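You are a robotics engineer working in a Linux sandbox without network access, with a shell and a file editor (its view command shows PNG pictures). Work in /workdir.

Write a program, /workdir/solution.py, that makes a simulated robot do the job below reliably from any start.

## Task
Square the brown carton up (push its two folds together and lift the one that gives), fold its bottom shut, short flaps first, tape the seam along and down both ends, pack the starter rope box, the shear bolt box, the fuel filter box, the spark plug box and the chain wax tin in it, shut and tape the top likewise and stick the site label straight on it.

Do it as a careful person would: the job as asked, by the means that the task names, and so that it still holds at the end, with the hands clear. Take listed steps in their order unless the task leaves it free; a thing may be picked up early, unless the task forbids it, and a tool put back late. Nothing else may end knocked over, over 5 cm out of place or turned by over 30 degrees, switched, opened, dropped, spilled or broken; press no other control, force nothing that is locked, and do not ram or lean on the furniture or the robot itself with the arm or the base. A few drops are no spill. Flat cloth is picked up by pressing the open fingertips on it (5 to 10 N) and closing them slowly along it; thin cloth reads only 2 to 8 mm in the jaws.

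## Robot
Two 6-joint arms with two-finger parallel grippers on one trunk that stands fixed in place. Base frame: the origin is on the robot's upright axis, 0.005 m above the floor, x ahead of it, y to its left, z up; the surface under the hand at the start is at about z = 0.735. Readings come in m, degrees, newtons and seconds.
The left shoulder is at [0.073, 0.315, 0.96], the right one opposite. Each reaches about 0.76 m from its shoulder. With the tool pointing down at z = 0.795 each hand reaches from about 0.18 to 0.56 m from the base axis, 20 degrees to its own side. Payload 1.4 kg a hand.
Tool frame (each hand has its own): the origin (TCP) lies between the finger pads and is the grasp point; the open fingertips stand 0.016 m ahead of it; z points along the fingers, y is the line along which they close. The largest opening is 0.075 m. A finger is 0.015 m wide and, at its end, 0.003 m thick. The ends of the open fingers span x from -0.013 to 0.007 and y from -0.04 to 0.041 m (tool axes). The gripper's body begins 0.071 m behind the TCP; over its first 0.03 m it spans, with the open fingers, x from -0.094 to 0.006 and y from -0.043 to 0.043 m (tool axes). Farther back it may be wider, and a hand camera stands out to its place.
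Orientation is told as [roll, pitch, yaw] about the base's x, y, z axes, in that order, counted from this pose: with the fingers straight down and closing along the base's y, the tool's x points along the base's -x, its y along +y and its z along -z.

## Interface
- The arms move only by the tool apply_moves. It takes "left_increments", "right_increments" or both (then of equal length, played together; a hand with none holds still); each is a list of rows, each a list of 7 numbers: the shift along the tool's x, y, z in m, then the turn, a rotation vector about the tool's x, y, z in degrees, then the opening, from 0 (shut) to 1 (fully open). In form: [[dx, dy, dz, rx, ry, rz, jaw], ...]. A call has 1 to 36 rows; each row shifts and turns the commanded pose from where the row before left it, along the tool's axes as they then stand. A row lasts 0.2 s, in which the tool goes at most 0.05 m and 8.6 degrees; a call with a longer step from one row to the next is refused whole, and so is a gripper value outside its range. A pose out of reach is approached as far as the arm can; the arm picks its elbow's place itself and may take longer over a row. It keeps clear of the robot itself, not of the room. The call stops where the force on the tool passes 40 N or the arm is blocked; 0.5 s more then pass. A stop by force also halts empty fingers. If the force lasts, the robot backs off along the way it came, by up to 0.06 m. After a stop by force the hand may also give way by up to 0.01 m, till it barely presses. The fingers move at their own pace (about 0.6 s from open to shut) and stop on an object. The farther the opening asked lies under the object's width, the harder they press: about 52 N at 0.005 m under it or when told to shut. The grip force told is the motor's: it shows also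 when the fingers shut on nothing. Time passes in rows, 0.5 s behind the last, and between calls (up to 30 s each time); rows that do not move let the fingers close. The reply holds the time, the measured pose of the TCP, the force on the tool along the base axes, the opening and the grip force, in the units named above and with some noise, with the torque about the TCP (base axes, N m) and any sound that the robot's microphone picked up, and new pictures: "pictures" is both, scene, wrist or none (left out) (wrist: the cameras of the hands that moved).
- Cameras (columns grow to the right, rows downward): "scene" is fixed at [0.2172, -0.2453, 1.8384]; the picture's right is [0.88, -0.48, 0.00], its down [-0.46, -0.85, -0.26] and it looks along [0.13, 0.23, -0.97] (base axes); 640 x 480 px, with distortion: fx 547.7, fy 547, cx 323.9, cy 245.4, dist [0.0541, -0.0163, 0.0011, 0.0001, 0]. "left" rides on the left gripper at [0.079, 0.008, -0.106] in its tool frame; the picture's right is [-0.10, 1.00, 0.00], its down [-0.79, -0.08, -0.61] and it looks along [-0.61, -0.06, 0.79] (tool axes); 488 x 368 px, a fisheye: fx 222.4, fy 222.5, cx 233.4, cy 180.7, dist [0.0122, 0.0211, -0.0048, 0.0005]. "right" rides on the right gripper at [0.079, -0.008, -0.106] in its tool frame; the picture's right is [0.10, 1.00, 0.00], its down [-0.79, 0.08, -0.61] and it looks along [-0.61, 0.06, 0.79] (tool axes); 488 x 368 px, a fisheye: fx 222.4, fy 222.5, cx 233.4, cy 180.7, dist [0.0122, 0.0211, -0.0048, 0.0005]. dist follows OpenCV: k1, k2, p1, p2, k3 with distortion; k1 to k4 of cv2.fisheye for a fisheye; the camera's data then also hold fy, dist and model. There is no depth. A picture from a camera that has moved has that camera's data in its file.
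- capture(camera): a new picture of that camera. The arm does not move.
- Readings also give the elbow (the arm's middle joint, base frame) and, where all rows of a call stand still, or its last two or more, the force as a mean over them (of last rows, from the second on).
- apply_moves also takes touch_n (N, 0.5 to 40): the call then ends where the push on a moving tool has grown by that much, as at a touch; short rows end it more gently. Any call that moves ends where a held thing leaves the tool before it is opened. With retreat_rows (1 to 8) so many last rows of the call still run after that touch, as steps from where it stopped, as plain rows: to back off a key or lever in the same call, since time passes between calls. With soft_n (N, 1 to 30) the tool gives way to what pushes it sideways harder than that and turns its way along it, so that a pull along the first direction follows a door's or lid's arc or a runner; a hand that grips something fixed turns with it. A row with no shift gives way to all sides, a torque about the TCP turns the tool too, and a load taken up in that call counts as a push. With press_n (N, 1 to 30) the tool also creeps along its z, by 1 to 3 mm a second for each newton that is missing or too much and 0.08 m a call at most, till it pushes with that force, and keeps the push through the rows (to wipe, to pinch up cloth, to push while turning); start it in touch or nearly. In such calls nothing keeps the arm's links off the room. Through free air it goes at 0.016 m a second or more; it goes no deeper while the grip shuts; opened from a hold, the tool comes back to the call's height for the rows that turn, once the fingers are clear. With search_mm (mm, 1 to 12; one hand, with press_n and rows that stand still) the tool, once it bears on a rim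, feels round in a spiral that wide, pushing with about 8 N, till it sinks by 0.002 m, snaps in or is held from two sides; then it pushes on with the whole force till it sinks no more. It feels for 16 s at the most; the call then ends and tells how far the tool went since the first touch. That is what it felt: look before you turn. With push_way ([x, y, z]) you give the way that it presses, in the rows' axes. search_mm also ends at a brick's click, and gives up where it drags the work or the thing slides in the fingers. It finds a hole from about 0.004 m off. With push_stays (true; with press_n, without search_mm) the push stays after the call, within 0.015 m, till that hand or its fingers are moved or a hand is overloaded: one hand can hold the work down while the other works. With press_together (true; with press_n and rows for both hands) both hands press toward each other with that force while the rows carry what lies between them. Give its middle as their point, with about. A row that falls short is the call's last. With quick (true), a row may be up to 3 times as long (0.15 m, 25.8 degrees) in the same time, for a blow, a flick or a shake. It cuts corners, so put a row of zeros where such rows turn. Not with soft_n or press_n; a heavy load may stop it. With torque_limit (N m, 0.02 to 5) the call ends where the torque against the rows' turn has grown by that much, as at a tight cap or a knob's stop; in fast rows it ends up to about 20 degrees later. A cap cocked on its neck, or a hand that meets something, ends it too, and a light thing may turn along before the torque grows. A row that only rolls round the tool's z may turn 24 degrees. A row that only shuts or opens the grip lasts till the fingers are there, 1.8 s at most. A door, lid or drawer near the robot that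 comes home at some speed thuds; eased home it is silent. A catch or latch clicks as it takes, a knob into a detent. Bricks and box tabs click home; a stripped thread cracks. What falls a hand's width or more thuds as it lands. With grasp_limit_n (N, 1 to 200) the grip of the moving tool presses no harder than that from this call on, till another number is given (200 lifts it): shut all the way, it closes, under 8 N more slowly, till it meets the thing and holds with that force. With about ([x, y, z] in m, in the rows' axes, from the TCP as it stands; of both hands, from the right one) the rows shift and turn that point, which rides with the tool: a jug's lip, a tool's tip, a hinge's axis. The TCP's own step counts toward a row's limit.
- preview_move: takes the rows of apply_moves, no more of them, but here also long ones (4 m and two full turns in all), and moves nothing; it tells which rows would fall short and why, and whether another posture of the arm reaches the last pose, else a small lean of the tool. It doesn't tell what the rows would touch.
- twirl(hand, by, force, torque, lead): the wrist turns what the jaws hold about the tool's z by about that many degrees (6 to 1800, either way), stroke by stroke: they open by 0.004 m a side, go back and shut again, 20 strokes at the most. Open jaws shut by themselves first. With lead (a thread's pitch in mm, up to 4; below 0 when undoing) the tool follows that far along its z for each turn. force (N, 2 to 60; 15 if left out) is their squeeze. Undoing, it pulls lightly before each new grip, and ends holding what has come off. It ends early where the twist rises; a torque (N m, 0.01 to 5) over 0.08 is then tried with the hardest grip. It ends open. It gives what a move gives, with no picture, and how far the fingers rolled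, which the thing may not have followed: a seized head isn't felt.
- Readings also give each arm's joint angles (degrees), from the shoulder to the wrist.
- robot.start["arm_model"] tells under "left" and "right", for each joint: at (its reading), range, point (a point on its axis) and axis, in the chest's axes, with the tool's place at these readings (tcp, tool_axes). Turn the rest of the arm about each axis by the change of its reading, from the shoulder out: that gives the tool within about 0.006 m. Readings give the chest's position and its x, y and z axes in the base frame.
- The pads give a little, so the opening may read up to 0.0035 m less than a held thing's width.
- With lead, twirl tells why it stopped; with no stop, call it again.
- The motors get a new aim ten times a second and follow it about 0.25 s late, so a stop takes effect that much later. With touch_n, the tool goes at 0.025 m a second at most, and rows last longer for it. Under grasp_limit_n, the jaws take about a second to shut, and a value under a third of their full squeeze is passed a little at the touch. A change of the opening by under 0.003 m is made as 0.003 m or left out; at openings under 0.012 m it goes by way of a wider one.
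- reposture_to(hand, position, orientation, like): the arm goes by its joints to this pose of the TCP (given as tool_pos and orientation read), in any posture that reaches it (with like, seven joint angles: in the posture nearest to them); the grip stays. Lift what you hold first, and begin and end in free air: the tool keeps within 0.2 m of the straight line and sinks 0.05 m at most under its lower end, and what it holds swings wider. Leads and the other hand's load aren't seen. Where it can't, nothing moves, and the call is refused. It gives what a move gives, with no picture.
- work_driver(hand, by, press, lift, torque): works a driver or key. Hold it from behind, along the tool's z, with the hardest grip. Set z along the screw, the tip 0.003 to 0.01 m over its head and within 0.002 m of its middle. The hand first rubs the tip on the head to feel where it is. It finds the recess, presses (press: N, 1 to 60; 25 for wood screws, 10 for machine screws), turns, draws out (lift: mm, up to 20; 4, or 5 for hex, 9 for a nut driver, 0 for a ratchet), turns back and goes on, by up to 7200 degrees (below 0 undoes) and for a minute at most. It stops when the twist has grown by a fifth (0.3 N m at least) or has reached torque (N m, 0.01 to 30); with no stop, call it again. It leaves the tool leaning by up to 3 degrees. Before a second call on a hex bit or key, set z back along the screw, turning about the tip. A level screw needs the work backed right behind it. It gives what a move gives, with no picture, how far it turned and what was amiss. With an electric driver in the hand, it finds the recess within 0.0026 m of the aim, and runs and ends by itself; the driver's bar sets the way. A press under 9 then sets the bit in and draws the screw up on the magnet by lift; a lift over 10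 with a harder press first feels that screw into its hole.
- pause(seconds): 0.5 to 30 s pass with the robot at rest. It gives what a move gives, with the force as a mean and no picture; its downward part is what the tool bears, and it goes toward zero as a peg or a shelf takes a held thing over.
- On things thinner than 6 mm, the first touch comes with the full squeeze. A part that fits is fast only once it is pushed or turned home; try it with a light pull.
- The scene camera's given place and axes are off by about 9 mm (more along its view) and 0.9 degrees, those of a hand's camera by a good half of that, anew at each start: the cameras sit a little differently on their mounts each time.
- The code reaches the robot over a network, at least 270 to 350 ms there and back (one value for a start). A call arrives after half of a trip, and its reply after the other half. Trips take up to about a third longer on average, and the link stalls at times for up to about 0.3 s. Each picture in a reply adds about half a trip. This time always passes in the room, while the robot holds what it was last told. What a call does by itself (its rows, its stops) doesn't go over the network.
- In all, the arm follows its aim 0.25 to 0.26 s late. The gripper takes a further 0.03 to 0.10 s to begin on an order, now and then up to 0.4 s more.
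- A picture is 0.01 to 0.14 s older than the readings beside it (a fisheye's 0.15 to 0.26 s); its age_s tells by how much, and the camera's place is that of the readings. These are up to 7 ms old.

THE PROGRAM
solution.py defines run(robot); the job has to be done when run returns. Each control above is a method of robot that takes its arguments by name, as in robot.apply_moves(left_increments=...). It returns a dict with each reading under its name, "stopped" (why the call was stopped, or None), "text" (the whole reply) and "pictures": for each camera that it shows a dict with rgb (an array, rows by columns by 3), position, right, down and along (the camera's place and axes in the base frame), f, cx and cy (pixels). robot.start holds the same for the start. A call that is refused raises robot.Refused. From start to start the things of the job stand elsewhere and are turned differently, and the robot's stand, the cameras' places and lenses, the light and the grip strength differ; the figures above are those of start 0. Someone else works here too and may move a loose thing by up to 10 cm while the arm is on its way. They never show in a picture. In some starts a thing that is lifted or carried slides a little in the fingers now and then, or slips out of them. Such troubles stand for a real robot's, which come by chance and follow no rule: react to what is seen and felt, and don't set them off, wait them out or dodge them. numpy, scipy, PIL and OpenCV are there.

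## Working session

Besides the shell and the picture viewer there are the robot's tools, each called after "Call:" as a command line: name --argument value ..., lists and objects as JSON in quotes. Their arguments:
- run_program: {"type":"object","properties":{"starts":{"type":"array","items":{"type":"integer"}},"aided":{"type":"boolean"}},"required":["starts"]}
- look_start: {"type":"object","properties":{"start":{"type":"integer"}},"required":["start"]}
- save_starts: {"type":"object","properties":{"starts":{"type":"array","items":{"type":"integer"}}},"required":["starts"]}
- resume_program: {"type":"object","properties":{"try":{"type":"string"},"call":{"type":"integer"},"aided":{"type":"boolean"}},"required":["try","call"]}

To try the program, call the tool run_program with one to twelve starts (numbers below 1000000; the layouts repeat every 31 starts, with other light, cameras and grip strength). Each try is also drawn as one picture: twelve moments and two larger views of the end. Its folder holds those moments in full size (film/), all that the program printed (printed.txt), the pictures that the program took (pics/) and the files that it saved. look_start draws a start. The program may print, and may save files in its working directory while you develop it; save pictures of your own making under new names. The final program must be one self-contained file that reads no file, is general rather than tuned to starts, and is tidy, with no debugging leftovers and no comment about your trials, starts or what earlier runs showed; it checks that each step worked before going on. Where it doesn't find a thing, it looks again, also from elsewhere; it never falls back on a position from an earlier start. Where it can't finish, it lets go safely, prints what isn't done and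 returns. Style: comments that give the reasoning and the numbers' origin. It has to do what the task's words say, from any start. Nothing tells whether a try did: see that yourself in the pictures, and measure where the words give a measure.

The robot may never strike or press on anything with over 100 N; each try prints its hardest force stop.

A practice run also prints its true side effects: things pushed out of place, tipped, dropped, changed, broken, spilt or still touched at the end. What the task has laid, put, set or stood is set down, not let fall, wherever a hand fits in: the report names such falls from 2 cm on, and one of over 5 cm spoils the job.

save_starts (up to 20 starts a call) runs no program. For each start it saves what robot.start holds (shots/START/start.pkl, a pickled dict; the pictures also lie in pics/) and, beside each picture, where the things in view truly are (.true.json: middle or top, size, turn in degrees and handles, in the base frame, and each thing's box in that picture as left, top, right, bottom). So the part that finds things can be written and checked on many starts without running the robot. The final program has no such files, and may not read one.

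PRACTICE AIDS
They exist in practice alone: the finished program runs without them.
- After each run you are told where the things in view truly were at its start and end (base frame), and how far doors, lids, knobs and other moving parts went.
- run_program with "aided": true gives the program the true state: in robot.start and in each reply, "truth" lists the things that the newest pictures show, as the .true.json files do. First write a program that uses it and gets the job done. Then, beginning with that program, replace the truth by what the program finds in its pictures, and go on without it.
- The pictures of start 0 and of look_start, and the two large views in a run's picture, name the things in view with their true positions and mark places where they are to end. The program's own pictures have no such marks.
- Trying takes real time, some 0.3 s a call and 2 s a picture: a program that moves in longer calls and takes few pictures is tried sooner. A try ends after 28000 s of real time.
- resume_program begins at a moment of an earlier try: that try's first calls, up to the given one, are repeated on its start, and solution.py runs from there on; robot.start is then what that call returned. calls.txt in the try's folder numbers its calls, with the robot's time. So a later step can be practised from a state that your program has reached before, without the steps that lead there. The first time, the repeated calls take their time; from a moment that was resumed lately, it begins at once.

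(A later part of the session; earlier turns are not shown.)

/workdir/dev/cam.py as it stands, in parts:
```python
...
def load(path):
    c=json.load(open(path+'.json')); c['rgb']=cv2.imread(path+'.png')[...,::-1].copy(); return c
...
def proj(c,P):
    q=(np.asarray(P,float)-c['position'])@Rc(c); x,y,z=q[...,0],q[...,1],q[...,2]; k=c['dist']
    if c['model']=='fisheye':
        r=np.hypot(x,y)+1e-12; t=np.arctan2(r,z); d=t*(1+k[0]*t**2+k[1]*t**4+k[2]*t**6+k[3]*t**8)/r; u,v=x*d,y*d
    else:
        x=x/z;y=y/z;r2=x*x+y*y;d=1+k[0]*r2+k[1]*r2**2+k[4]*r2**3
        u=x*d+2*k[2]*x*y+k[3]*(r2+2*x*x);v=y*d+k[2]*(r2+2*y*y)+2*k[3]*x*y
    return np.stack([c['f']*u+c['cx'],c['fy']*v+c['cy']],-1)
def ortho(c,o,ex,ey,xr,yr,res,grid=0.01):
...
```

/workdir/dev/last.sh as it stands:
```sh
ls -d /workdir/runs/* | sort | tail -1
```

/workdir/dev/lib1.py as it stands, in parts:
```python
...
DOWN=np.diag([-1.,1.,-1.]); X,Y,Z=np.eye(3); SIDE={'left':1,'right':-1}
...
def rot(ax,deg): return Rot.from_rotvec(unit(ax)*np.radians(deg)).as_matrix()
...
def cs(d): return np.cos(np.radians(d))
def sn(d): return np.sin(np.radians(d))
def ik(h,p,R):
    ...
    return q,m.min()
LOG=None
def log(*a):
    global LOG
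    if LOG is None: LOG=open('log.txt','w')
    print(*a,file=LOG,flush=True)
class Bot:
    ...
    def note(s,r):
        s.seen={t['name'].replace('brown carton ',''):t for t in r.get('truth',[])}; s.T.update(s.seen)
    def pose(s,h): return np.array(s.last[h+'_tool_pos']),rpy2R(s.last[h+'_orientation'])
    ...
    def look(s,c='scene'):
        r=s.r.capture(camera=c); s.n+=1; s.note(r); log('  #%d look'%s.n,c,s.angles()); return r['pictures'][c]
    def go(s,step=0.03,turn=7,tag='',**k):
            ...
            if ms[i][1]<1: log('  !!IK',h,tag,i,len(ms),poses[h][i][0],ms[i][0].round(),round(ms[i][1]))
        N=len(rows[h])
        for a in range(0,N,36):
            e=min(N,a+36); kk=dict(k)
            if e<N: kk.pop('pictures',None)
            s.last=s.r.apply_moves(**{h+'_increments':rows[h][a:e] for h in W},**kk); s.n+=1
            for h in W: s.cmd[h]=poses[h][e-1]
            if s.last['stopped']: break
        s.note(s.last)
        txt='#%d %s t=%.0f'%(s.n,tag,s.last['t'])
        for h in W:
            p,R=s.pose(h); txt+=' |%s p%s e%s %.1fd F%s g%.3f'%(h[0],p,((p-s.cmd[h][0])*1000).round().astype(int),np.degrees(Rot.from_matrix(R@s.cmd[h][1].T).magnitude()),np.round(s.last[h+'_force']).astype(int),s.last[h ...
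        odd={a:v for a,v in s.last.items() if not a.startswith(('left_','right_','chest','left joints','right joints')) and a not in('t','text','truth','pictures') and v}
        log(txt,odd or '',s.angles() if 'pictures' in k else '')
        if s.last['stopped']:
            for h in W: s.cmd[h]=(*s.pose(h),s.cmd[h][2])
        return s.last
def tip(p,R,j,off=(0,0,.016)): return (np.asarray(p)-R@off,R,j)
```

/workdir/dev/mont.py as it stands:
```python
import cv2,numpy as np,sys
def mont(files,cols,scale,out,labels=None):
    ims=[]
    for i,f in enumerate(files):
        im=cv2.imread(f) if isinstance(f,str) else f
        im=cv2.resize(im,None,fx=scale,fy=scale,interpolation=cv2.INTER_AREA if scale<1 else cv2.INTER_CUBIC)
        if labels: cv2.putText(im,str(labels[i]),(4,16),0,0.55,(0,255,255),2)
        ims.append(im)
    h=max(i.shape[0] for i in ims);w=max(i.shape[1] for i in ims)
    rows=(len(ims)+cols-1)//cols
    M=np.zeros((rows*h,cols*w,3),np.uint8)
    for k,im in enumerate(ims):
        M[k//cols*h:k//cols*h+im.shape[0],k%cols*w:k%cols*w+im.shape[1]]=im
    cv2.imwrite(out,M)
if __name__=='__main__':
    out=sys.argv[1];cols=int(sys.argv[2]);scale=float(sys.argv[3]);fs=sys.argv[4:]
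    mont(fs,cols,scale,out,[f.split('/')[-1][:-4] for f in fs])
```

View /workdir/v/a.png

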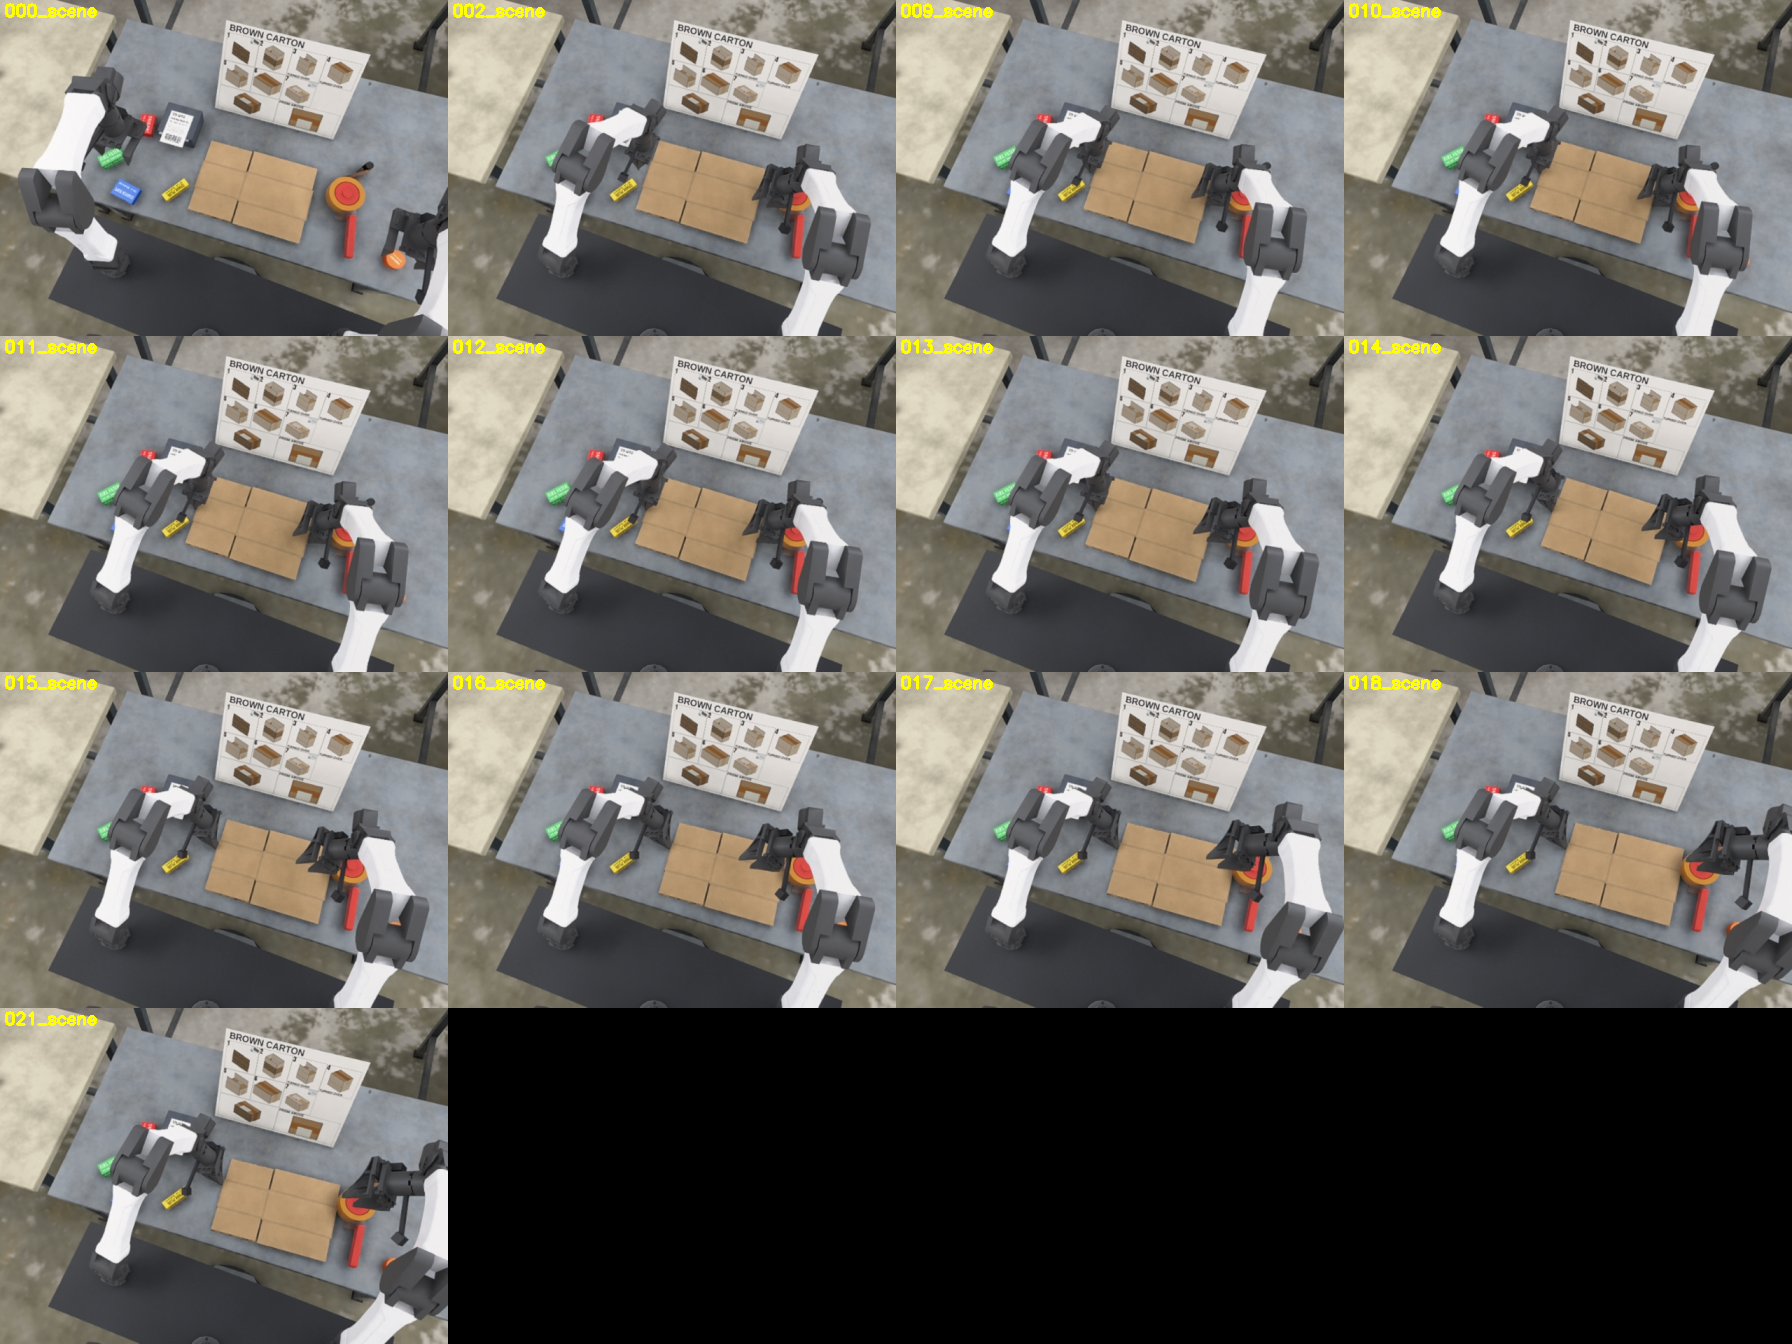

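```bash
cd /workdir; cat > dev/e3.py <<'E'
def run(robot):
    b=Bot(robot); out=[]
    cam=np.array([.08,.008,-.106]); al=np.array([-.61,-.06,.79])
    RL=rot(Z,-80)@rot(Y,-45)@DOWN
    c=np.array([.36,.14,.93])
    b.go(left=(c-RL@cam,RL,1),right=([.37,-.2,.85],DOWN,0))
    for yaw,j in((0,0),(90,0),(90,1),(-70,1)):
        R=rot(Z,yaw)@DOWN
        b.go(right=(np.array([.39,-.14,.86])+R@[.04,0,0],R,j)); out.append((b.look('left'),b.pose('right')))
    pickle.dump(out,open('d.pkl','wb'))
E
cat dev/lib1.py dev/e3.py > solution.py
```

```text
(no output)
```

Call:
run_program --starts '[0]'

```text
start 0: the program ran to its end; ended at 19 s after 9 calls; force stops 0; side effects: none; picture: runs/005_start0/film.png
truly, at the start (base frame, m): starter rope box middle [0.285, 0.084, 0.747], turned 69.0 degrees; brown carton inside top [0.428, 0.096, 0.814], turned -97.0 degrees; shear bolt box middle [0.244, 0.434, 0.75], turned -151.0 degrees; fuel filter box middle [0.38, 0.435, 0.754], turned -156.0 degrees; spark plug box middle [0.293, 0.236, 0.748], turned -94.0 degrees; chain wax tin middle [0.37, -0.466, 0.753], turned -73.0 degrees; site label middle [0.487, 0.297, 0.81], turned -84.0 degrees; red tape gun middle [0.451, -0.296, 0.764], turned 11.0 degrees; brown carton right wall middle [0.45, -0.094, 0.739], turned to 2.0 degrees (shut 90.0, open 0.0); brown carton right bottom flap middle [0.366, -0.083, 0.739], turned to -0.0 degrees (shut 90.0, open 0.0); brown carton right top flap middle [0.535, -0.103, 0.739], turned to -0.0 degrees (shut 90.0, open 0.0); brown carton back wall middle [0.455, -0.058, 0.746], turned to 178.0 degrees (shut 90.0, open 0.0); brown carton back bottom flap middle [0.366, -0.048, 0.746], turned to 0.0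 degrees (shut 90.0, open 0.0); brown carton back top flap middle [0.543, -0.069, 0.746], turned to 0.0 degrees (shut 90.0, open 0.0)
truly, at the end (base frame, m): brown carton middle [0.472, 0.09, 0.737], turned -97.0 degrees; starter rope box middle [0.285, 0.084, 0.747], turned 69.0 degrees; brown carton inside top [0.428, 0.096, 0.814], turned -97.0 degrees; shear bolt box middle [0.244, 0.434, 0.75], turned -151.0 degrees; fuel filter box middle [0.38, 0.435, 0.754], turned -156.0 degrees; spark plug box middle [0.293, 0.236, 0.748], turned -94.0 degrees; chain wax tin middle [0.37, -0.466, 0.753], turned -73.0 degrees; site label middle [0.487, 0.297, 0.81], turned -84.0 degrees; brown carton back bottom flap middle [0.366, -0.048, 0.746], turned to 0.0 degrees (shut 90.0, open 0.0); brown carton back wall middle [0.455, -0.058, 0.746], turned to 178.0 degrees (shut 90.0, open 0.0); brown carton front bottom flap middle [0.384, 0.101, 0.737], turned to 0.0 degrees (shut 90.0, open 0.0); brown carton back top flap middle [0.543, -0.069, 0.746], turned to 0.0 degrees (shut 90.0, open 0.0); brown carton left bottom flap middle [0.392, 0.135, 0.743], turned to 0.0 degrees (shut 90.0, open 0.0); brown carton left wall middle [0.476, 0.125, 0.743], turned to 2.0 degrees (shut 90.0, open 0.0); red tape gun middle [0.451, -0.296, 0.764], turned 11.0 degrees; brown carton front top flap middle [0.561, 0.08, 0.737], turned to 0.0 degrees (shut 90.0, open 0.0)
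truly, parts that move: brown carton right wall turns from 90 (shut) to 0 (open) degrees: 2 at the start, 2 to 2 on the way, 2 at the end; brown carton right bottom flap turns from 90 (shut) to 0 (open) degrees: -0 at the start, -0 to -0 on the way, -0 at the end; brown carton right top flap turns from 90 (shut) to 0 (open) degrees: -0 at the start, -0 to -0 on the way, -0 at the end; brown carton back wall turns from 90 (shut) to 0 (open) degrees: 178 at the start, 178 to 178 on the way, 178 at the end; brown carton back bottom flap turns from 90 (shut) to 0 (open) degrees: 0 at the start, 0 to 0 on the way, 0 at the end; brown carton back top flap turns from 90 (shut) to 0 (open) degrees: 0 at the start, 0 to 0 on the way, 0 at the end; brown carton front bottom flap turns from 90 (shut) to 0 (open) degrees: 0 at the start, 0 to 0 on the way, 0 at the end; brown carton left bottom flap turns from 90 (shut) to 0 (open) degrees: 0 at the start, 0 to 0 on the way, 0 at the end
```

```bash
cd /workdir; R=$(dev/last.sh); cat $R/log.txt; python3 - <<E
import sys;sys.path.insert(0,'/workdir/dev')
from cam import *
from mont import mont
import pickle
d=pickle.load(open('$R/d.pkl','rb'));ims=[]
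for k,(c,(p,R)) in enumerate(d):
    c['rgb']=(255*(c['rgb']/255.)**.55).astype(np.uint8)
    ims.append(ortho(c,p+R@[-.02*(k>0),0,0],R[:,0] if k==0 else R[:,1],-R[:,2],(-.14,.14),(-.04,.26),.0005))
mont(ims[:3],3,1,'v/a.png')
E
```

```text
#1  t=4 |l p[0.372 0.014 0.91 ] e[-3  5 -1] 1.0d F[-2  2  1] g0.075 |r p[ 0.371 -0.201  0.854] e[ 1 -1  4] 0.4d F[-3 -2  1] g0.000  
#2  t=6 |r p[ 0.348 -0.142  0.859] e[-2 -2 -1] 0.4d F[-2 -2  0] g0.000  
  #3 look left 
#4  t=10 |r p[ 0.389 -0.178  0.857] e[-1  2 -3] 0.7d F[4 2 0] g0.000  
  #5 look left 
#6  t=12 |r p[ 0.389 -0.179  0.858] e[-1  1 -2] 0.7d F[2 0 0] g0.074  
  #7 look left 
#8  t=18 |r p[ 0.377 -0.103  0.857] e[ 1 -1 -3] 0.6d F[-1  0  0] g0.074  
  #9 look left 
```

View /workdir/v/a.png

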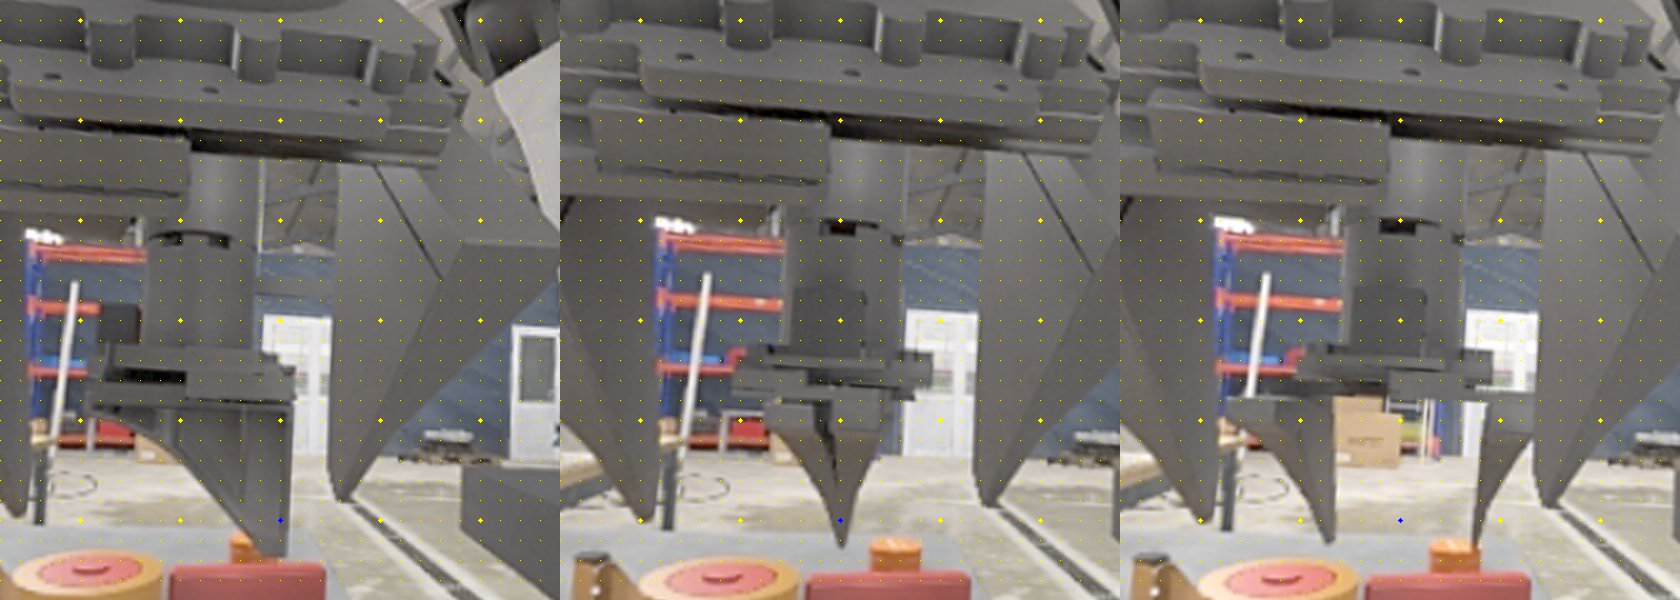

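```bash
cd /workdir
cat > dev/e2.py <<'E'
def run(robot):
    b=Bot(robot); I=b.T['inside']; yaw=I['yaw']; z0=b.T['chain wax tin']['foot_top_z'][0]
    u=rot(Z,yaw)@X; v=np.cross(Z,u); A=np.array([*I['top'][:2],z0])+.045*v-.11*u; Rz=rot(Z,yaw+90)
    def L(uu,z,lean): return tip(A+uu*u+z*Z,Rz@rot(X,-lean)@DOWN,0)
    def Rr(uu,z,lean,j=.8): return tip(A+uu*u+z*Z,Rz@rot(X,lean)@DOWN,j,(0,-j*.0375,.016))
    b.go(left=L(-.02,.12,0),right=Rr(.385,.12,14),tag='above')
    b.go(left=L(-.02,-.01,0),right=Rr(.382,-.008,14),tag='near',step=.015,pictures='both')
    b.go(left=L(-.02,-.01,0),right=Rr(.35,-.008,16),step=.005,tag='touch',pictures='scene')
    b.go(left=L(-.005,-.01,0),right=Rr(.335,-.005,20),step=.005,tag='squeeze',pictures='both')
    for th in (10,20,35,50,70,90):
        s=-.02+.11*(1-cs(th))
        b.go(left=L(s+.015,-.006,min(35,max(0,th-20)*.6)),right=Rr(s+.22+.15*cs(th)-.016*cs(th),.15*sn(th)-.02*sn(th)**2,20+th*.25),step=.008,tag='th%d'%th,pictures='both')
    b.go(right=Rr(s+.22+.05,.18,45),step=.01,tag='rel',pictures='both')
    b.go(right=Rr(s+.22+.12,.22,45),step=.01,tag='rel',pictures='both')
    robot.pause(seconds=10); b.look()
E
cat dev/lib1.py dev/e2.py > solution.py
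```

```text
(no output)
```

Call:
run_program --starts '[21]' --aided true

```text
start 21: the program ran to its end; ended at 39 s after 14 calls; force stops 0; side effects: sp label feed is still touched; picture: runs/006_start21/film.png
truly, at the start (base frame, m): brown carton middle [0.414, 0.099, 0.737], turned -87.0 degrees; starter rope box middle [0.269, 0.406, 0.747], turned 83.0 degrees; brown carton inside top [0.369, 0.097, 0.813], turned -87.0 degrees; shear bolt box middle [0.507, 0.437, 0.75], turned -169.0 degrees; fuel filter box middle [0.357, 0.497, 0.754], turned -39.0 degrees; spark plug box middle [0.328, 0.258, 0.748], turned 148.0 degrees; chain wax tin middle [0.352, -0.437, 0.752], turned 63.0 degrees; site label middle [0.508, 0.319, 0.81], turned -87.0 degrees; red tape gun middle [0.456, -0.268, 0.764], turned 9.0 degrees; label feeder middle [0.534, 0.32, 0.772], turned -87.0 degrees; brown carton left bottom flap middle [0.327, 0.13, 0.743], turned to 0.0 degrees (shut 90.0, open 0.0); brown carton left wall middle [0.412, 0.134, 0.743], turned to 2.0 degrees (shut 90.0, open 0.0); brown carton right bottom flap middle [0.339, -0.09, 0.739], turned to -0.0 degrees (shut 90.0, open 0.0); brown carton front bottom flap middle [0.325, 0.094, 0.737], turned to 0.0 degrees (shut 90.0, open 0.0); brown carton right wall middle [0.423, -0.086, 0.739], turned to 2.0 degrees (shut 90.0, open 0.0); brown carton left top flap middle [0.497, 0.138, 0.743], turned to 0.0 degrees (shut 90.0, open 0.0)
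truly, at the end (base frame, m): brown carton middle [0.423, 0.084, 0.737], turned -91.0 degrees; starter rope box middle [0.269, 0.406, 0.747], turned 83.0 degrees; brown carton inside top [0.378, 0.084, 0.813], turned -91.0 degrees; shear bolt box middle [0.507, 0.437, 0.75], turned -169.0 degrees; fuel filter box middle [0.357, 0.497, 0.754], turned -39.0 degrees; spark plug box middle [0.327, 0.26, 0.748], turned 151.0 degrees; chain wax tin middle [0.352, -0.437, 0.752], turned 63.0 degrees; site label middle [0.508, 0.319, 0.81], turned -87.0 degrees; brown carton left wall middle [0.423, 0.119, 0.743], turned to 2.0 degrees (shut 90.0, open 0.0); brown carton left top flap middle [0.508, 0.117, 0.743], turned to 0.2 degrees (shut 90.0, open 0.0); brown carton left bottom flap middle [0.338, 0.12, 0.743], turned to 0.3 degrees (shut 90.0, open 0.0); brown carton front top flap middle [0.511, 0.082, 0.737], turned to 0.2 degrees (shut 90.0, open 0.0); brown carton front bottom flap middle [0.334, 0.085, 0.737], turned to 0.0 degrees (shut 90.0, open 0.0); label feeder middle [0.534, 0.32, 0.772], turned -87.0 degrees; red tape gun middle [0.456, -0.269, 0.764], turned 8.0 degrees; brown carton back wall middle [0.42, -0.066, 0.746], turned to 178.0 degrees (shut 90.0, open 0.0)
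truly, parts that move: brown carton left bottom flap turns from 90 (shut) to 0 (open) degrees: 0 at the start, 0 to 0.3 on the way, 0.3 at the end; brown carton left wall turns from 90 (shut) to 0 (open) degrees: 2 at the start, 2 to 2 on the way, 2 at the end; brown carton right bottom flap turns from 90 (shut) to 0 (open) degrees: -0 at the start, -0 to -0 on the way, -0 at the end; brown carton front bottom flap turns from 90 (shut) to 0 (open) degrees: 0 at the start, 0 to 0 on the way, 0 at the end; brown carton right wall turns from 90 (shut) to 0 (open) degrees: 2 at the start, 2 to 2 on the way, 2 at the end; brown carton left top flap turns from 90 (shut) to 0 (open) degrees: 0 at the start, 0 to 0.2 on the way, 0.2 at the end; brown carton back wall turns from 90 (shut) to 0 (open) degrees: 178 at the start, 178 to 178 on the way, 178 at the end; brown carton back top flap turns from 90 (shut) to 0 (open) degrees: 0 at the start, 0 to 0 on the way, 0 at the end
```

```bash
cd /workdir; cat > dev/sm.py <<'E'
# montage of the scene pictures of a run, cropped round a base-frame point
import sys,glob,os;sys.path.insert(0,'/workdir/dev')
from cam import *
from mont import mont
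import argparse
a=argparse.ArgumentParser();a.add_argument('-r');a.add_argument('-c',default='scene');a.add_argument('-f',type=int,default=1);a.add_argument('-t',type=int,default=9999);a.add_argument('-p',default='.42,0,.82');a.add_argument('-w',type=float,default=.62);a.add_argument('-n',type=int,default=4);a.add_argument('-s',type=int,default=380);a.add_argument('-e',type=int,default=1);a.add_argument('-o',default='a')
a=a.parse_args();R=sorted(glob.glob('/workdir/runs/'+(a.r or '')+'*'))[-1]
fs=[f[:-4] for c in a.c.split(',') for f in glob.glob(R+'/pics/*_'+c+'.png') if a.f<=int(os.path.basename(f).split('_')[0])<=a.t];fs=sorted(fs)[::a.e];ims=[]
for f in fs:
    c=load(f);im=c['rgb'][...,::-1]
    if 'scene' in f:
        P=np.array(eval(a.p));uv=proj(c,P);w=a.w*c['f']/np.linalg.norm(P-c['position']);k=a.s/w
        im=cv2.warpAffine(im,np.array([[k,0,a.s/2-k*uv[0]],[0,k,a.s*.375-k*uv[1]]]),(a.s,int(a.s*.75)),flags=cv2.INTER_CUBIC)
    else: im=cv2.resize(im[::-1,::-1],(a.s,int(a.s*.75)),interpolation=cv2.INTER_AREA if a.s<488 else cv2.INTER_CUBIC)
    ims.append(im)
mont(ims,a.n,1,'/workdir/v/%s.png'%a.o,[os.path.basename(f) for f in fs])
E
R=$(dev/last.sh); cat $R/log.txt; python3 dev/sm.py
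```

```text
#1 above t=2 |l p[0.404 0.231 0.874] e[-3  2  3] 0.2d F[-4  1  0] g0.000 |r p[ 0.425 -0.155  0.88 ] e[-2 -5  3] 0.5d F[-3  0  0] g0.060  
#2 near t=5 |l p[0.414 0.228 0.75 ] e[ 7 -1  9] 1.2d F[ 0 -1  3] g0.000 |r p[ 0.434 -0.145  0.762] e[ 8  2 13] 1.9d F[1 1 4] g0.060  btf=0 bw=178 lbf=0 ltf=0 lw=2 rbf=0 rw=2 in=[0.369, 0.097, 0.813] -87.0
#3 touch t=8 |l p[0.414 0.228 0.75 ] e[ 7 -1  9] 1.2d F[1 0 4] g0.000 |r p[ 0.429 -0.127  0.758] e[  4 -11   7] 1.9d F[-3 -4  4] g0.060  bbf=0 btf=0 bw=178 lbf=0 ltf=0 lw=2 rbf=0 rw=2 in=[0.369, 0.1, 0.813] -87.0
#4 squeeze t=9 |l p[0.413 0.224 0.749] e[ 5 10  8] 1.8d F[-2  3  2] g0.000 |r p[ 0.428 -0.111  0.76 ] e[ 4 -8  5] 2.2d F[ 2 -2  2] g0.060  bbf=0 btf=0 bw=178 lbf=0 ltf=0 lw=2 rbf=0 rw=2 in=[0.369, 0.118, 0.813] -87.0
#5 th10 t=11 |l p[0.411 0.223 0.75 ] e[ 3 10  5] 1.7d F[-2  3  0] g0.000 |r p[ 0.423 -0.113  0.777] e[ -1 -10 -10] 3.2d F[ 2  0 -2] g0.060  btf=0 bw=178 lbf=0 ltf=0 lw=2 rbf=0 rtf=0 rw=2 in=[0.366, 0.12, 0.818] -88.0
#6 th20 t=13 |l p[0.411 0.221 0.75 ] e[ 3 14  5] 2.1d F[-2  3  2] g0.000 |r p[ 0.42  -0.113  0.798] e[ -4 -11 -13] 3.4d F[-1 -2 -2] g0.060  btf=0 bw=178 lbf=0 ltf=0 lw=2 rbf=0 rtf=0 rw=2 in=[0.365, 0.124, 0.824] -88.0
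#7 th35 t=15 |l p[0.413 0.219 0.751] e[ 5 22  6] 5.8d F[1 4 6] g0.000 |r p[ 0.421 -0.114  0.829] e[ -3 -13 -14] 3.3d F[-1 -2 -2] g0.060  bbf=0 btf=0 bw=178 lbf=0 ltf=0 lw=2 rbf=0 rtf=0 rw=2 in=[0.365, 0.127, 0.832] -88.0
#8 th50 t=18 |l p[0.416 0.209 0.755] e[ 7 29 10] 8.3d F[-1  6  9] g0.000 |r p[ 0.422 -0.112  0.856] e[ -2 -12 -12] 3.2d F[-3 -2 -1] g0.060  bbf=0 btf=0 bw=178 lbf=0 ltf=0 lw=2 rbf=0 rtf=0 rw=2 in=[0.367, 0.125, 0.844] -89.0
#9 th70 t=20 |l p[0.421 0.192 0.764] e[10 42 21] 11.6d F[-7 11 21] g0.000 |r p[ 0.422 -0.101  0.878] e[ -2  -7 -11] 2.1d F[ 3 -2 -2] g0.060  bbf=0 btf=0 bw=178 lbf=0 ltf=0 lw=2 rbf=0 rw=2 in=[0.37, 0.117, 0.861] -90.0
#10 th90 t=22 |l p[0.431 0.172 0.767] e[18 59 24] 15.9d F[-11  16  24] g0.000 |r p[ 0.423 -0.091  0.891] e[-1 -2 -6] 1.0d F[-1  0 -1] g0.060  bbf=0 btf=0 bw=178 lbf=0 ltf=0 lw=2 rbf=0 rw=2 in=[0.378, 0.122, 0.854] -92.0
#11 rel t=25 |r p[ 0.425 -0.14   0.939] e[-1  1 -9] 1.3d F[ 4  0 -2] g0.060  bw=178 fbf=0 ftf=0 lbf=0 ltf=0 lw=2 rw=2 in=[0.378, 0.084, 0.813] -91.0
#12 rel t=28 |r p[ 0.429 -0.21   0.988] e[-1  0  0] 0.5d F[-6  3 -3] g0.060  bw=178 fbf=0 ftf=0 lbf=0 ltf=0 lw=2 in=[0.378, 0.084, 0.813] -91.0
  #13 look scene bw=178 fbf=0 ftf=0 lbf=0 ltf=0 lw=2 in=[0.378, 0.084, 0.813] -91.0
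```

View /workdir/v/a.png

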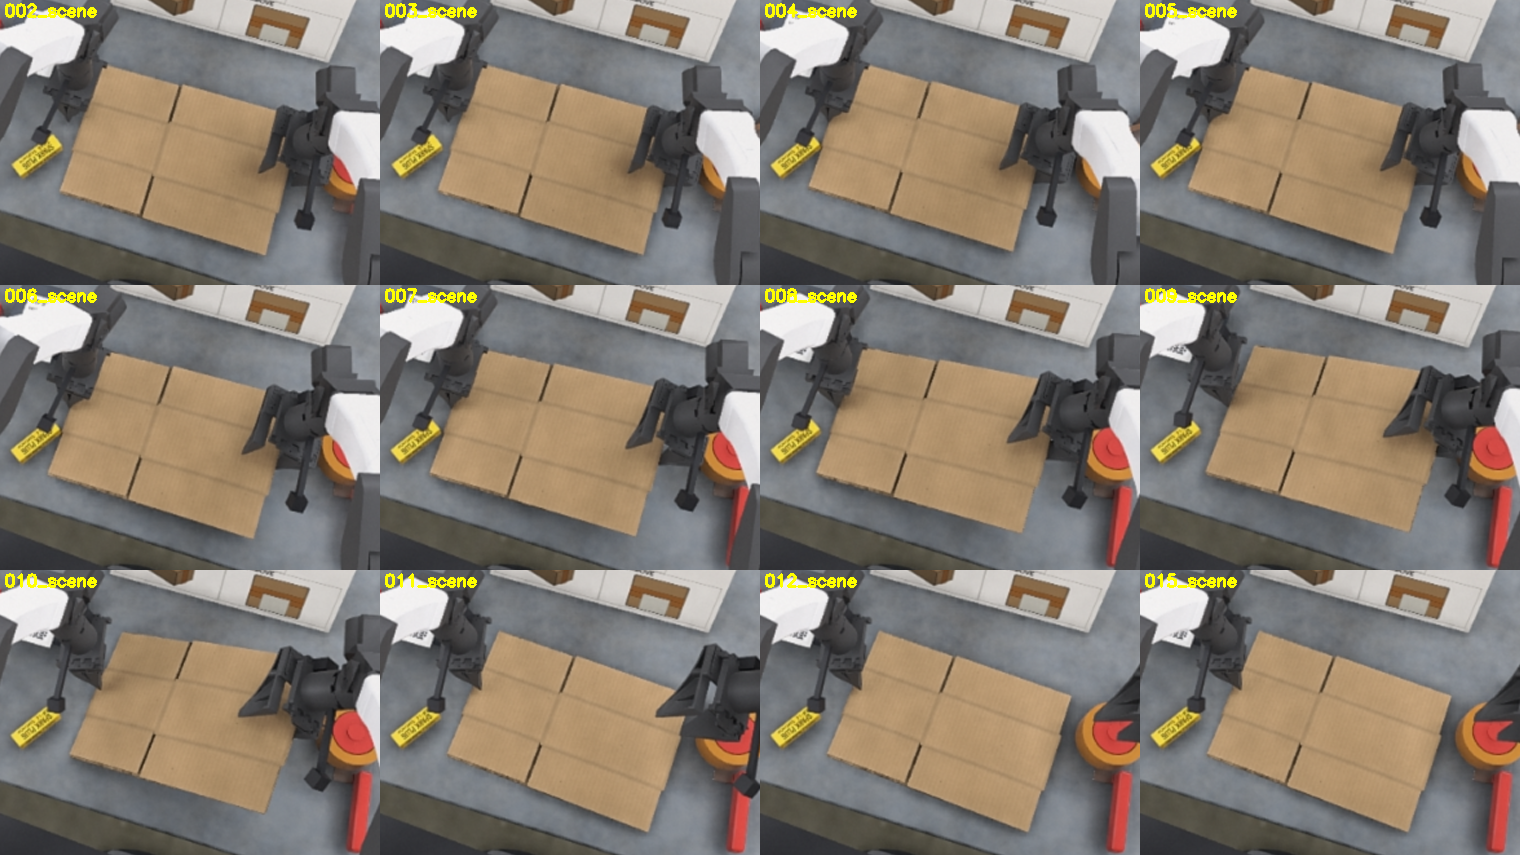

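```bash
cd /workdir; python3 - <<'E'
s=open('dev/lib1.py').read()
s=s.replace("LOG=None\n",'''def fk(h,q):
    s=-SIDE[h]; R=rot(Z,s*q[0]); o=np.array([.06,.3*SIDE[h],.96]); P=[o]; A=[s*Z]; p=o+R@[.02,0,0]; th=0
    for a,l in((q[1],.264),(q[2]-13.76,.2522),(q[3]+13.76,.0738)):
        P.append(p); A.append(R@Y); th+=a; p=p+R@[l*sn(th),0,l*cs(th)]
    R=R@rot(Y,th); P+=[p,p]; A.append(s*R@X); R=R@rot(X,s*(q[4]-90)); A.append(s*R@Z); R=R@rot(Z,s*q[5])
    return p+R@[.044,0,.1664],R,np.array(P),np.array(A)
KP=np.array([80,80,80,10,10,10.])
def push(h,pose,F,at=(0,0,.012)):
    p,R,j=pose; q,_=ik(h,p,R); _,_,P,A=fk(h,q); tau=np.einsum('ij,ij->i',A,np.cross(p+R@at-P,F))
    return (*fk(h,q+np.degrees(tau/KP))[:2],j)
DATA=[]
LOG=None
''')
s=s.replace("        s.note(s.last)\n","        s.note(s.last); DATA.append((tag,dict(s.cmd),{a:v for a,v in s.last.items() if a not in('pictures','text')})); pickle.dump(DATA,open('data.pkl','wb'))\n")
open('dev/lib1.py','w').write(s)
E
cat > dev/e2.py <<'E'
def run(robot):
    b=Bot(robot); I=b.T['inside']; yaw=I['yaw']; z0=b.T['chain wax tin']['foot_top_z'][0]
    u=rot(Z,yaw)@X; v=np.cross(Z,u); A=np.array([*I['top'][:2],z0])+.045*v-.11*u; Rz=rot(Z,yaw+90)
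    def L(uu,z,lean,f=0): return push('left',tip(A+uu*u+z*Z,Rz@rot(X,-lean)@DOWN,0),f*u)
    def Rr(uu,z,lean,F=0*u,j=.8): return push('right',tip(A+uu*u+z*Z,Rz@rot(X,lean)@DOWN,j,(0,-j*.0375,.016)),F,(0,-j*.0375,.008))
    b.go(left=L(-.02,.12,0),right=Rr(.385,.12,14),tag='above')
    b.go(left=L(-.015,-.01,0),right=Rr(.382,-.008,14),tag='near',step=.015,pictures='both')
    for f in (3,6,9,12,15,18,22,26):
        b.go(left=[L(-.003,-.008,0,f)]*3,right=Rr(.368,-.003,16,-f*u),step=.006,turn=2,tag='sq%d'%f,pictures='both')
        w=[t['now'] for n,t in b.seen.items() if n.endswith('wall')][0]
        if min(w,180-w)>5: break
    for th in (10,20,35,50):
        b.go(left=[L(-.003,-.008,0,f*8/th)]*3,right=Rr(.218+.15*cs(th),.15*sn(th),16+th*.25,-f*8/th*u),step=.006,turn=2,tag='th%d'%th,pictures='both')
    b.go(right=Rr(.22+.15,.15,45),step=.01,tag='rel',pictures='both')
    b.go(right=Rr(.22+.2,.22,45),step=.01,tag='rel',pictures='both')
    robot.pause(seconds=10); b.look()
E
cat dev/lib1.py dev/e2.py > solution.py
```

```text
(no output)
```

Call:
run_program --starts '[25]' --aided true

```text
start 25: the program ran to its end; ended at 58 s after 18 calls; force stops 0; side effects: none; picture: runs/007_start25/film.png
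truly, at the start (base frame, m): brown carton middle [0.511, 0.018, 0.743], turned -93.0 degrees; starter rope box middle [0.446, 0.268, 0.753], turned 147.0 degrees; brown carton inside top [0.466, 0.02, 0.819], turned -93.0 degrees; shear bolt box middle [0.385, 0.442, 0.756], turned -2.0 degrees; fuel filter box middle [0.579, 0.41, 0.76], turned 22.0 degrees; spark plug box middle [0.352, 0.252, 0.754], turned 113.0 degrees; chain wax tin middle [0.388, -0.487, 0.758], turned -16.0 degrees; site label middle [0.603, 0.276, 0.816], turned -94.0 degrees; brown carton back bottom flap middle [0.415, -0.128, 0.752], turned to 0.0 degrees (shut 90.0, open 0.0); brown carton front bottom flap middle [0.422, 0.022, 0.743], turned to 0.0 degrees (shut 90.0, open 0.0); brown carton left bottom flap middle [0.428, 0.057, 0.749], turned to 0.0 degrees (shut 90.0, open 0.0); brown carton back wall middle [0.503, -0.132, 0.752], turned to 178.0 degrees (shut 90.0, open 0.0); brown carton left wall middle [0.512, 0.053, 0.749], turned to 2.0 degrees (shut 90.0, open 0.0); brown carton back top flap middle [0.592, -0.136, 0.752], turned to 0.0 degrees (shut 90.0, open 0.0); brown carton front top flap middle [0.599, 0.013, 0.743], turned to 0.0 degrees (shut 90.0, open 0.0); brown carton left top flap middle [0.597, 0.049, 0.749], turned to 0.0 degrees (shut 90.0, open 0.0)
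truly, at the end (base frame, m): brown carton middle [0.511, 0.019, 0.743], turned -95.0 degrees; starter rope box middle [0.446, 0.268, 0.753], turned 147.0 degrees; brown carton inside top [0.466, 0.023, 0.82], turned -95.0 degrees; shear bolt box middle [0.385, 0.442, 0.756], turned -2.0 degrees; fuel filter box middle [0.579, 0.41, 0.76], turned 22.0 degrees; spark plug box middle [0.352, 0.252, 0.754], turned 113.0 degrees; chain wax tin middle [0.388, -0.487, 0.758], turned -16.0 degrees; site label middle [0.603, 0.276, 0.816], turned -94.0 degrees; brown carton left wall middle [0.514, 0.054, 0.749], turned to 2.0 degrees (shut 90.0, open 0.0); brown carton left bottom flap middle [0.429, 0.061, 0.749], turned to 0.2 degrees (shut 90.0, open 0.0); brown carton left top flap middle [0.598, 0.047, 0.749], turned to 0.2 degrees (shut 90.0, open 0.0); brown carton front bottom flap middle [0.422, 0.026, 0.743], turned to 0.0 degrees (shut 90.0, open 0.0); brown carton front top flap middle [0.599, 0.012, 0.743], turned to -0.0 degrees (shut 90.0, open 0.0); label feeder middle [0.629, 0.274, 0.778], turned -94.0 degrees; red tape gun middle [0.507, -0.345, 0.77], turned 5.0 degrees; brown carton right wall middle [0.496, -0.166, 0.745], turned to 2.0 degrees (shut 90.0, open 0.0)
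truly, parts that move: brown carton back bottom flap turns from 90 (shut) to 0 (open) degrees: 0 at the start, 0 to 0 on the way, 0 at the end; brown carton front bottom flap turns from 90 (shut) to 0 (open) degrees: 0 at the start, 0 to 0 on the way, 0 at the end; brown carton left bottom flap turns from 90 (shut) to 0 (open) degrees: 0 at the start, 0 to 0.2 on the way, 0.2 at the end; brown carton back wall turns from 90 (shut) to 0 (open) degrees: 178 at the start, 178 to 178 on the way, 178 at the end; brown carton left wall turns from 90 (shut) to 0 (open) degrees: 2 at the start, 2 to 2 on the way, 2 at the end; brown carton back top flap turns from 90 (shut) to 0 (open) degrees: 0 at the start, 0 to 0 on the way, 0 at the end; brown carton front top flap turns from 90 (shut) to 0 (open) degrees: 0 at the start, 0 to 0 on the way, -0 at the end; brown carton left top flap turns from 90 (shut) to 0 (open) degrees: 0 at the start, 0 to 0.2 on the way, 0.2 at the end
```

```bash
cd /workdir; R=$(dev/last.sh); cat $R/log.txt; python3 dev/sm.py -p .5,-.05,.8 -s 320 -n 5; cat > dev/kfit.py <<'E'
import sys;sys.path.insert(0,'/workdir/dev')
from lib1 import *
D=pickle.load(open(sys.argv[1]+'/data.pkl','rb'))
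for h in SIDE:
    E=[];T=[]
    for tag,cmd,r in D:
        q=np.delete(r[h+'_joint angles'],2); qc,_=ik(h,*cmd[h][:2]); p,R,P,A=fk(h,q)
        tau=np.einsum('ij,ij->i',A,np.cross(p-P,r[h+'_force'])+r[h+'_ft_torque']); E.append(np.radians(qc-q));T.append(-tau)
    E=np.array(E);T=np.array(T);print(h,'fkerr',p-r[h+'_tool_pos'],'K',(E*T).sum(0)/(E*E).sum(0),'maxE',np.degrees(abs(E).max(0)))
E
python3 dev/kfit.py $R
```

```text
  !!IK left above 15 16 [0.506 0.151 0.873] [17. 73. 14. 94. 90. 14.] -6
#1 above t=4 |l p[0.511 0.152 0.875] e[4 1 2] 1.8d F[-6  2 -1] g0.000 |r p[ 0.496 -0.23   0.887] e[-1  2  3] 0.4d F[-1  0  0] g0.060  
#2 near t=6 |l p[0.518 0.144 0.757] e[ 1  2 10] 0.4d F[-7  3  2] g0.000 |r p[ 0.507 -0.224  0.774] e[ 9  4 18] 2.3d F[-3  1  5] g0.060  btf=0 bw=178 lbf=0 ltf=0 lw=2 rbf=0 rw=2 in=[0.466, 0.02, 0.819] -93.0
#3 sq3 t=10 |l p[0.517 0.127 0.758] e[ 0 15  7] 2.3d F[-6  5  1] g0.000 |r p[ 0.503 -0.214  0.768] e[  4 -14   3] 2.6d F[ 2 -3  2] g0.060  btf=0 bw=178 lbf=0 ltf=0 lw=2 rbf=0 rw=2 in=[0.467, 0.021, 0.821] -93.0
#4 sq6 t=12 |l p[0.517 0.125 0.758] e[ 1 32  5] 5.5d F[-5  8  2] g0.000 |r p[ 0.504 -0.212  0.768] e[  4 -29  -1] 5.3d F[ 0 -5  2] g0.060  bbf=0 btf=0 bw=178 lbf=0 ltf=0 lw=2 rbf=0 in=[0.467, 0.021, 0.821] -93.0
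#5 sq9 t=15 |l p[0.517 0.124 0.758] e[ 3 49  2] 8.6d F[3 8 4] g0.000 |r p[ 0.503 -0.211  0.768] e[  4 -43  -5] 8.2d F[ 0 -8  2] g0.061  bbf=0 btf=0 bw=178 lbf=0 ltf=0 lw=2 rbf=0 in=[0.467, 0.021, 0.821] -93.0
#6 sq12 t=17 |l p[0.517 0.123 0.758] e[ 4 66 -2] 11.7d F[ 4 10  4] g0.000 |r p[ 0.504 -0.21   0.768] e[  5 -58 -10] 11.1d F[ -2 -11   3] g0.061  bbf=0 btf=0 bw=178 lbf=0 ltf=0 lw=2 rbf=0 in=[0.467, 0.021, 0.821] -93.0
#7 sq15 t=20 |l p[0.517 0.121 0.758] e[ 7 83 -6] 14.8d F[-3 14  2] g0.000 |r p[ 0.503 -0.209  0.769] e[  6 -72 -15] 14.0d F[ -1 -13   2] g0.061  bbf=0 btf=0 bw=178 lbf=0 ltf=0 lw=2 rbf=0 in=[0.467, 0.021, 0.821] -93.0
#8 sq18 t=22 |l p[0.517 0.12  0.758] e[ 10 100 -11] 18.0d F[-4 18  2] g0.000 |r p[ 0.504 -0.208  0.769] e[  8 -86 -21] 17.0d F[ -1 -16   2] g0.061  bbf=0 btf=0 bw=178 lbf=0 ltf=0 lw=2 rbf=0 in=[0.467, 0.021, 0.821] -93.0
#9 sq22 t=25 |l p[0.518 0.119 0.759] e[ 15 122 -18] 22.3d F[ 3 19  3] g0.000 |r p[ 0.504 -0.206  0.769] e[  11 -103  -29] 20.9d F[  0 -20   3] g0.062  bbf=0 btf=0 bw=178 lbf=0 ltf=0 lw=2 rbf=0 in=[0.467, 0.021, 0.821] -93.0
#10 sq26 t=28 |l p[0.518 0.117 0.759] e[ 21 143 -26] 26.4d F[-3 24  2] g0.000 |r p[ 0.504 -0.205  0.769] e[  15 -121  -38] 24.8d F[  0 -23   2] g0.062  bbf=0 btf=0 bw=178 lbf=0 ltf=0 lw=2 rbf=0 in=[0.468, 0.021, 0.821] -93.0
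#11 th10 t=31 |l p[0.518 0.119 0.758] e[ 14 115 -16] 20.9d F[-4 20  2] g0.000 |r p[ 0.497 -0.207  0.782] e[  6 -97 -45] 21.7d F[ -1 -18  -2] g0.061  bbf=0 btf=0 bw=178 lbf=0 ltf=0 lw=2 rbf=0 rw=2 in=[0.466, 0.024, 0.824] -95.0
#12 th20 t=35 |l p[0.518 0.123 0.758] e[ 4 57  0] 9.9d F[-4 11  1] g0.000 |r p[ 0.496 -0.21   0.806] e[ -1 -54 -28] 12.6d F[ 0 -9 -1] g0.061  btf=0 bw=178 lbf=0 ltf=0 lw=2 rbf=0 rtf=0 rw=2 in=[0.466, 0.029, 0.831] -95.0
#13 th35 t=38 |l p[0.518 0.125 0.758] e[ 2 32  5] 5.4d F[2 4 2] g0.000 |r p[ 0.498 -0.207  0.84 ] e[ -1 -44 -23] 10.0d F[-1 -8  0] g0.061  btf=0 bw=178 lbf=0 ltf=0 lw=2 rbf=0 rtf=0 rw=2 in=[0.467, 0.037, 0.84] -95.0
#14 th50 t=41 |l p[0.519 0.128 0.758] e[ 2 23  7] 3.8d F[5 2 4] g0.000 |r p[ 0.503 -0.199  0.872] e[  3 -51 -19] 10.0d F[-1 -9  1] g0.061  btf=0 bw=178 lbf=0 ltf=0 lw=2 rbf=0 rtf=0 rw=2 in=[0.468, 0.047, 0.847] -94.0
#15 rel t=44 |r p[ 0.497 -0.231  0.924] e[-1  1  0] 0.5d F[-7  2 -1] g0.060  fbf=0 ftf=0 lbf=0 ltf=0 lw=2 rw=2 in=[0.466, 0.023, 0.82] -95.0
  !!IK right rel 8 9 [ 0.487 -0.28   0.99 ] [-12.  65.  14. 111.  46. -13.] -23
#16 rel t=47 |r p[ 0.491 -0.253  0.955] e[  4  28 -34] 0.4d F[-4  2 -2] g0.060 {'right hand out of reach, approached as far as the arm can': 'row 5 (row 5: joint 4 at its end (1 is at the shoulder); short by 0.007 m and 0.0 degrees)'} fbf=0 ftf=0 lbf=0 ltf=0 lw=2 rw=2 in=[0.466, 0.023, 0.82] -95.0
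  #17 look scene fbf=0 ftf=0 lbf=0 ltf=0 lw=2 rw=2 in=[0.466, 0.023, 0.82] -95.0
left fkerr [ 0.  0. -0.] K [77.888  0.594  8.369 10.392  9.522 10.043] maxE [ 7.797  6.01  11.34  10.482 23.555  6.491]
right fkerr [-0.     0.     0.001] K [75.71  -0.2    2.136 -0.591  9.898  8.581] maxE [ 7.397 12.366 31.54  22.911 23.901  5.913]
```

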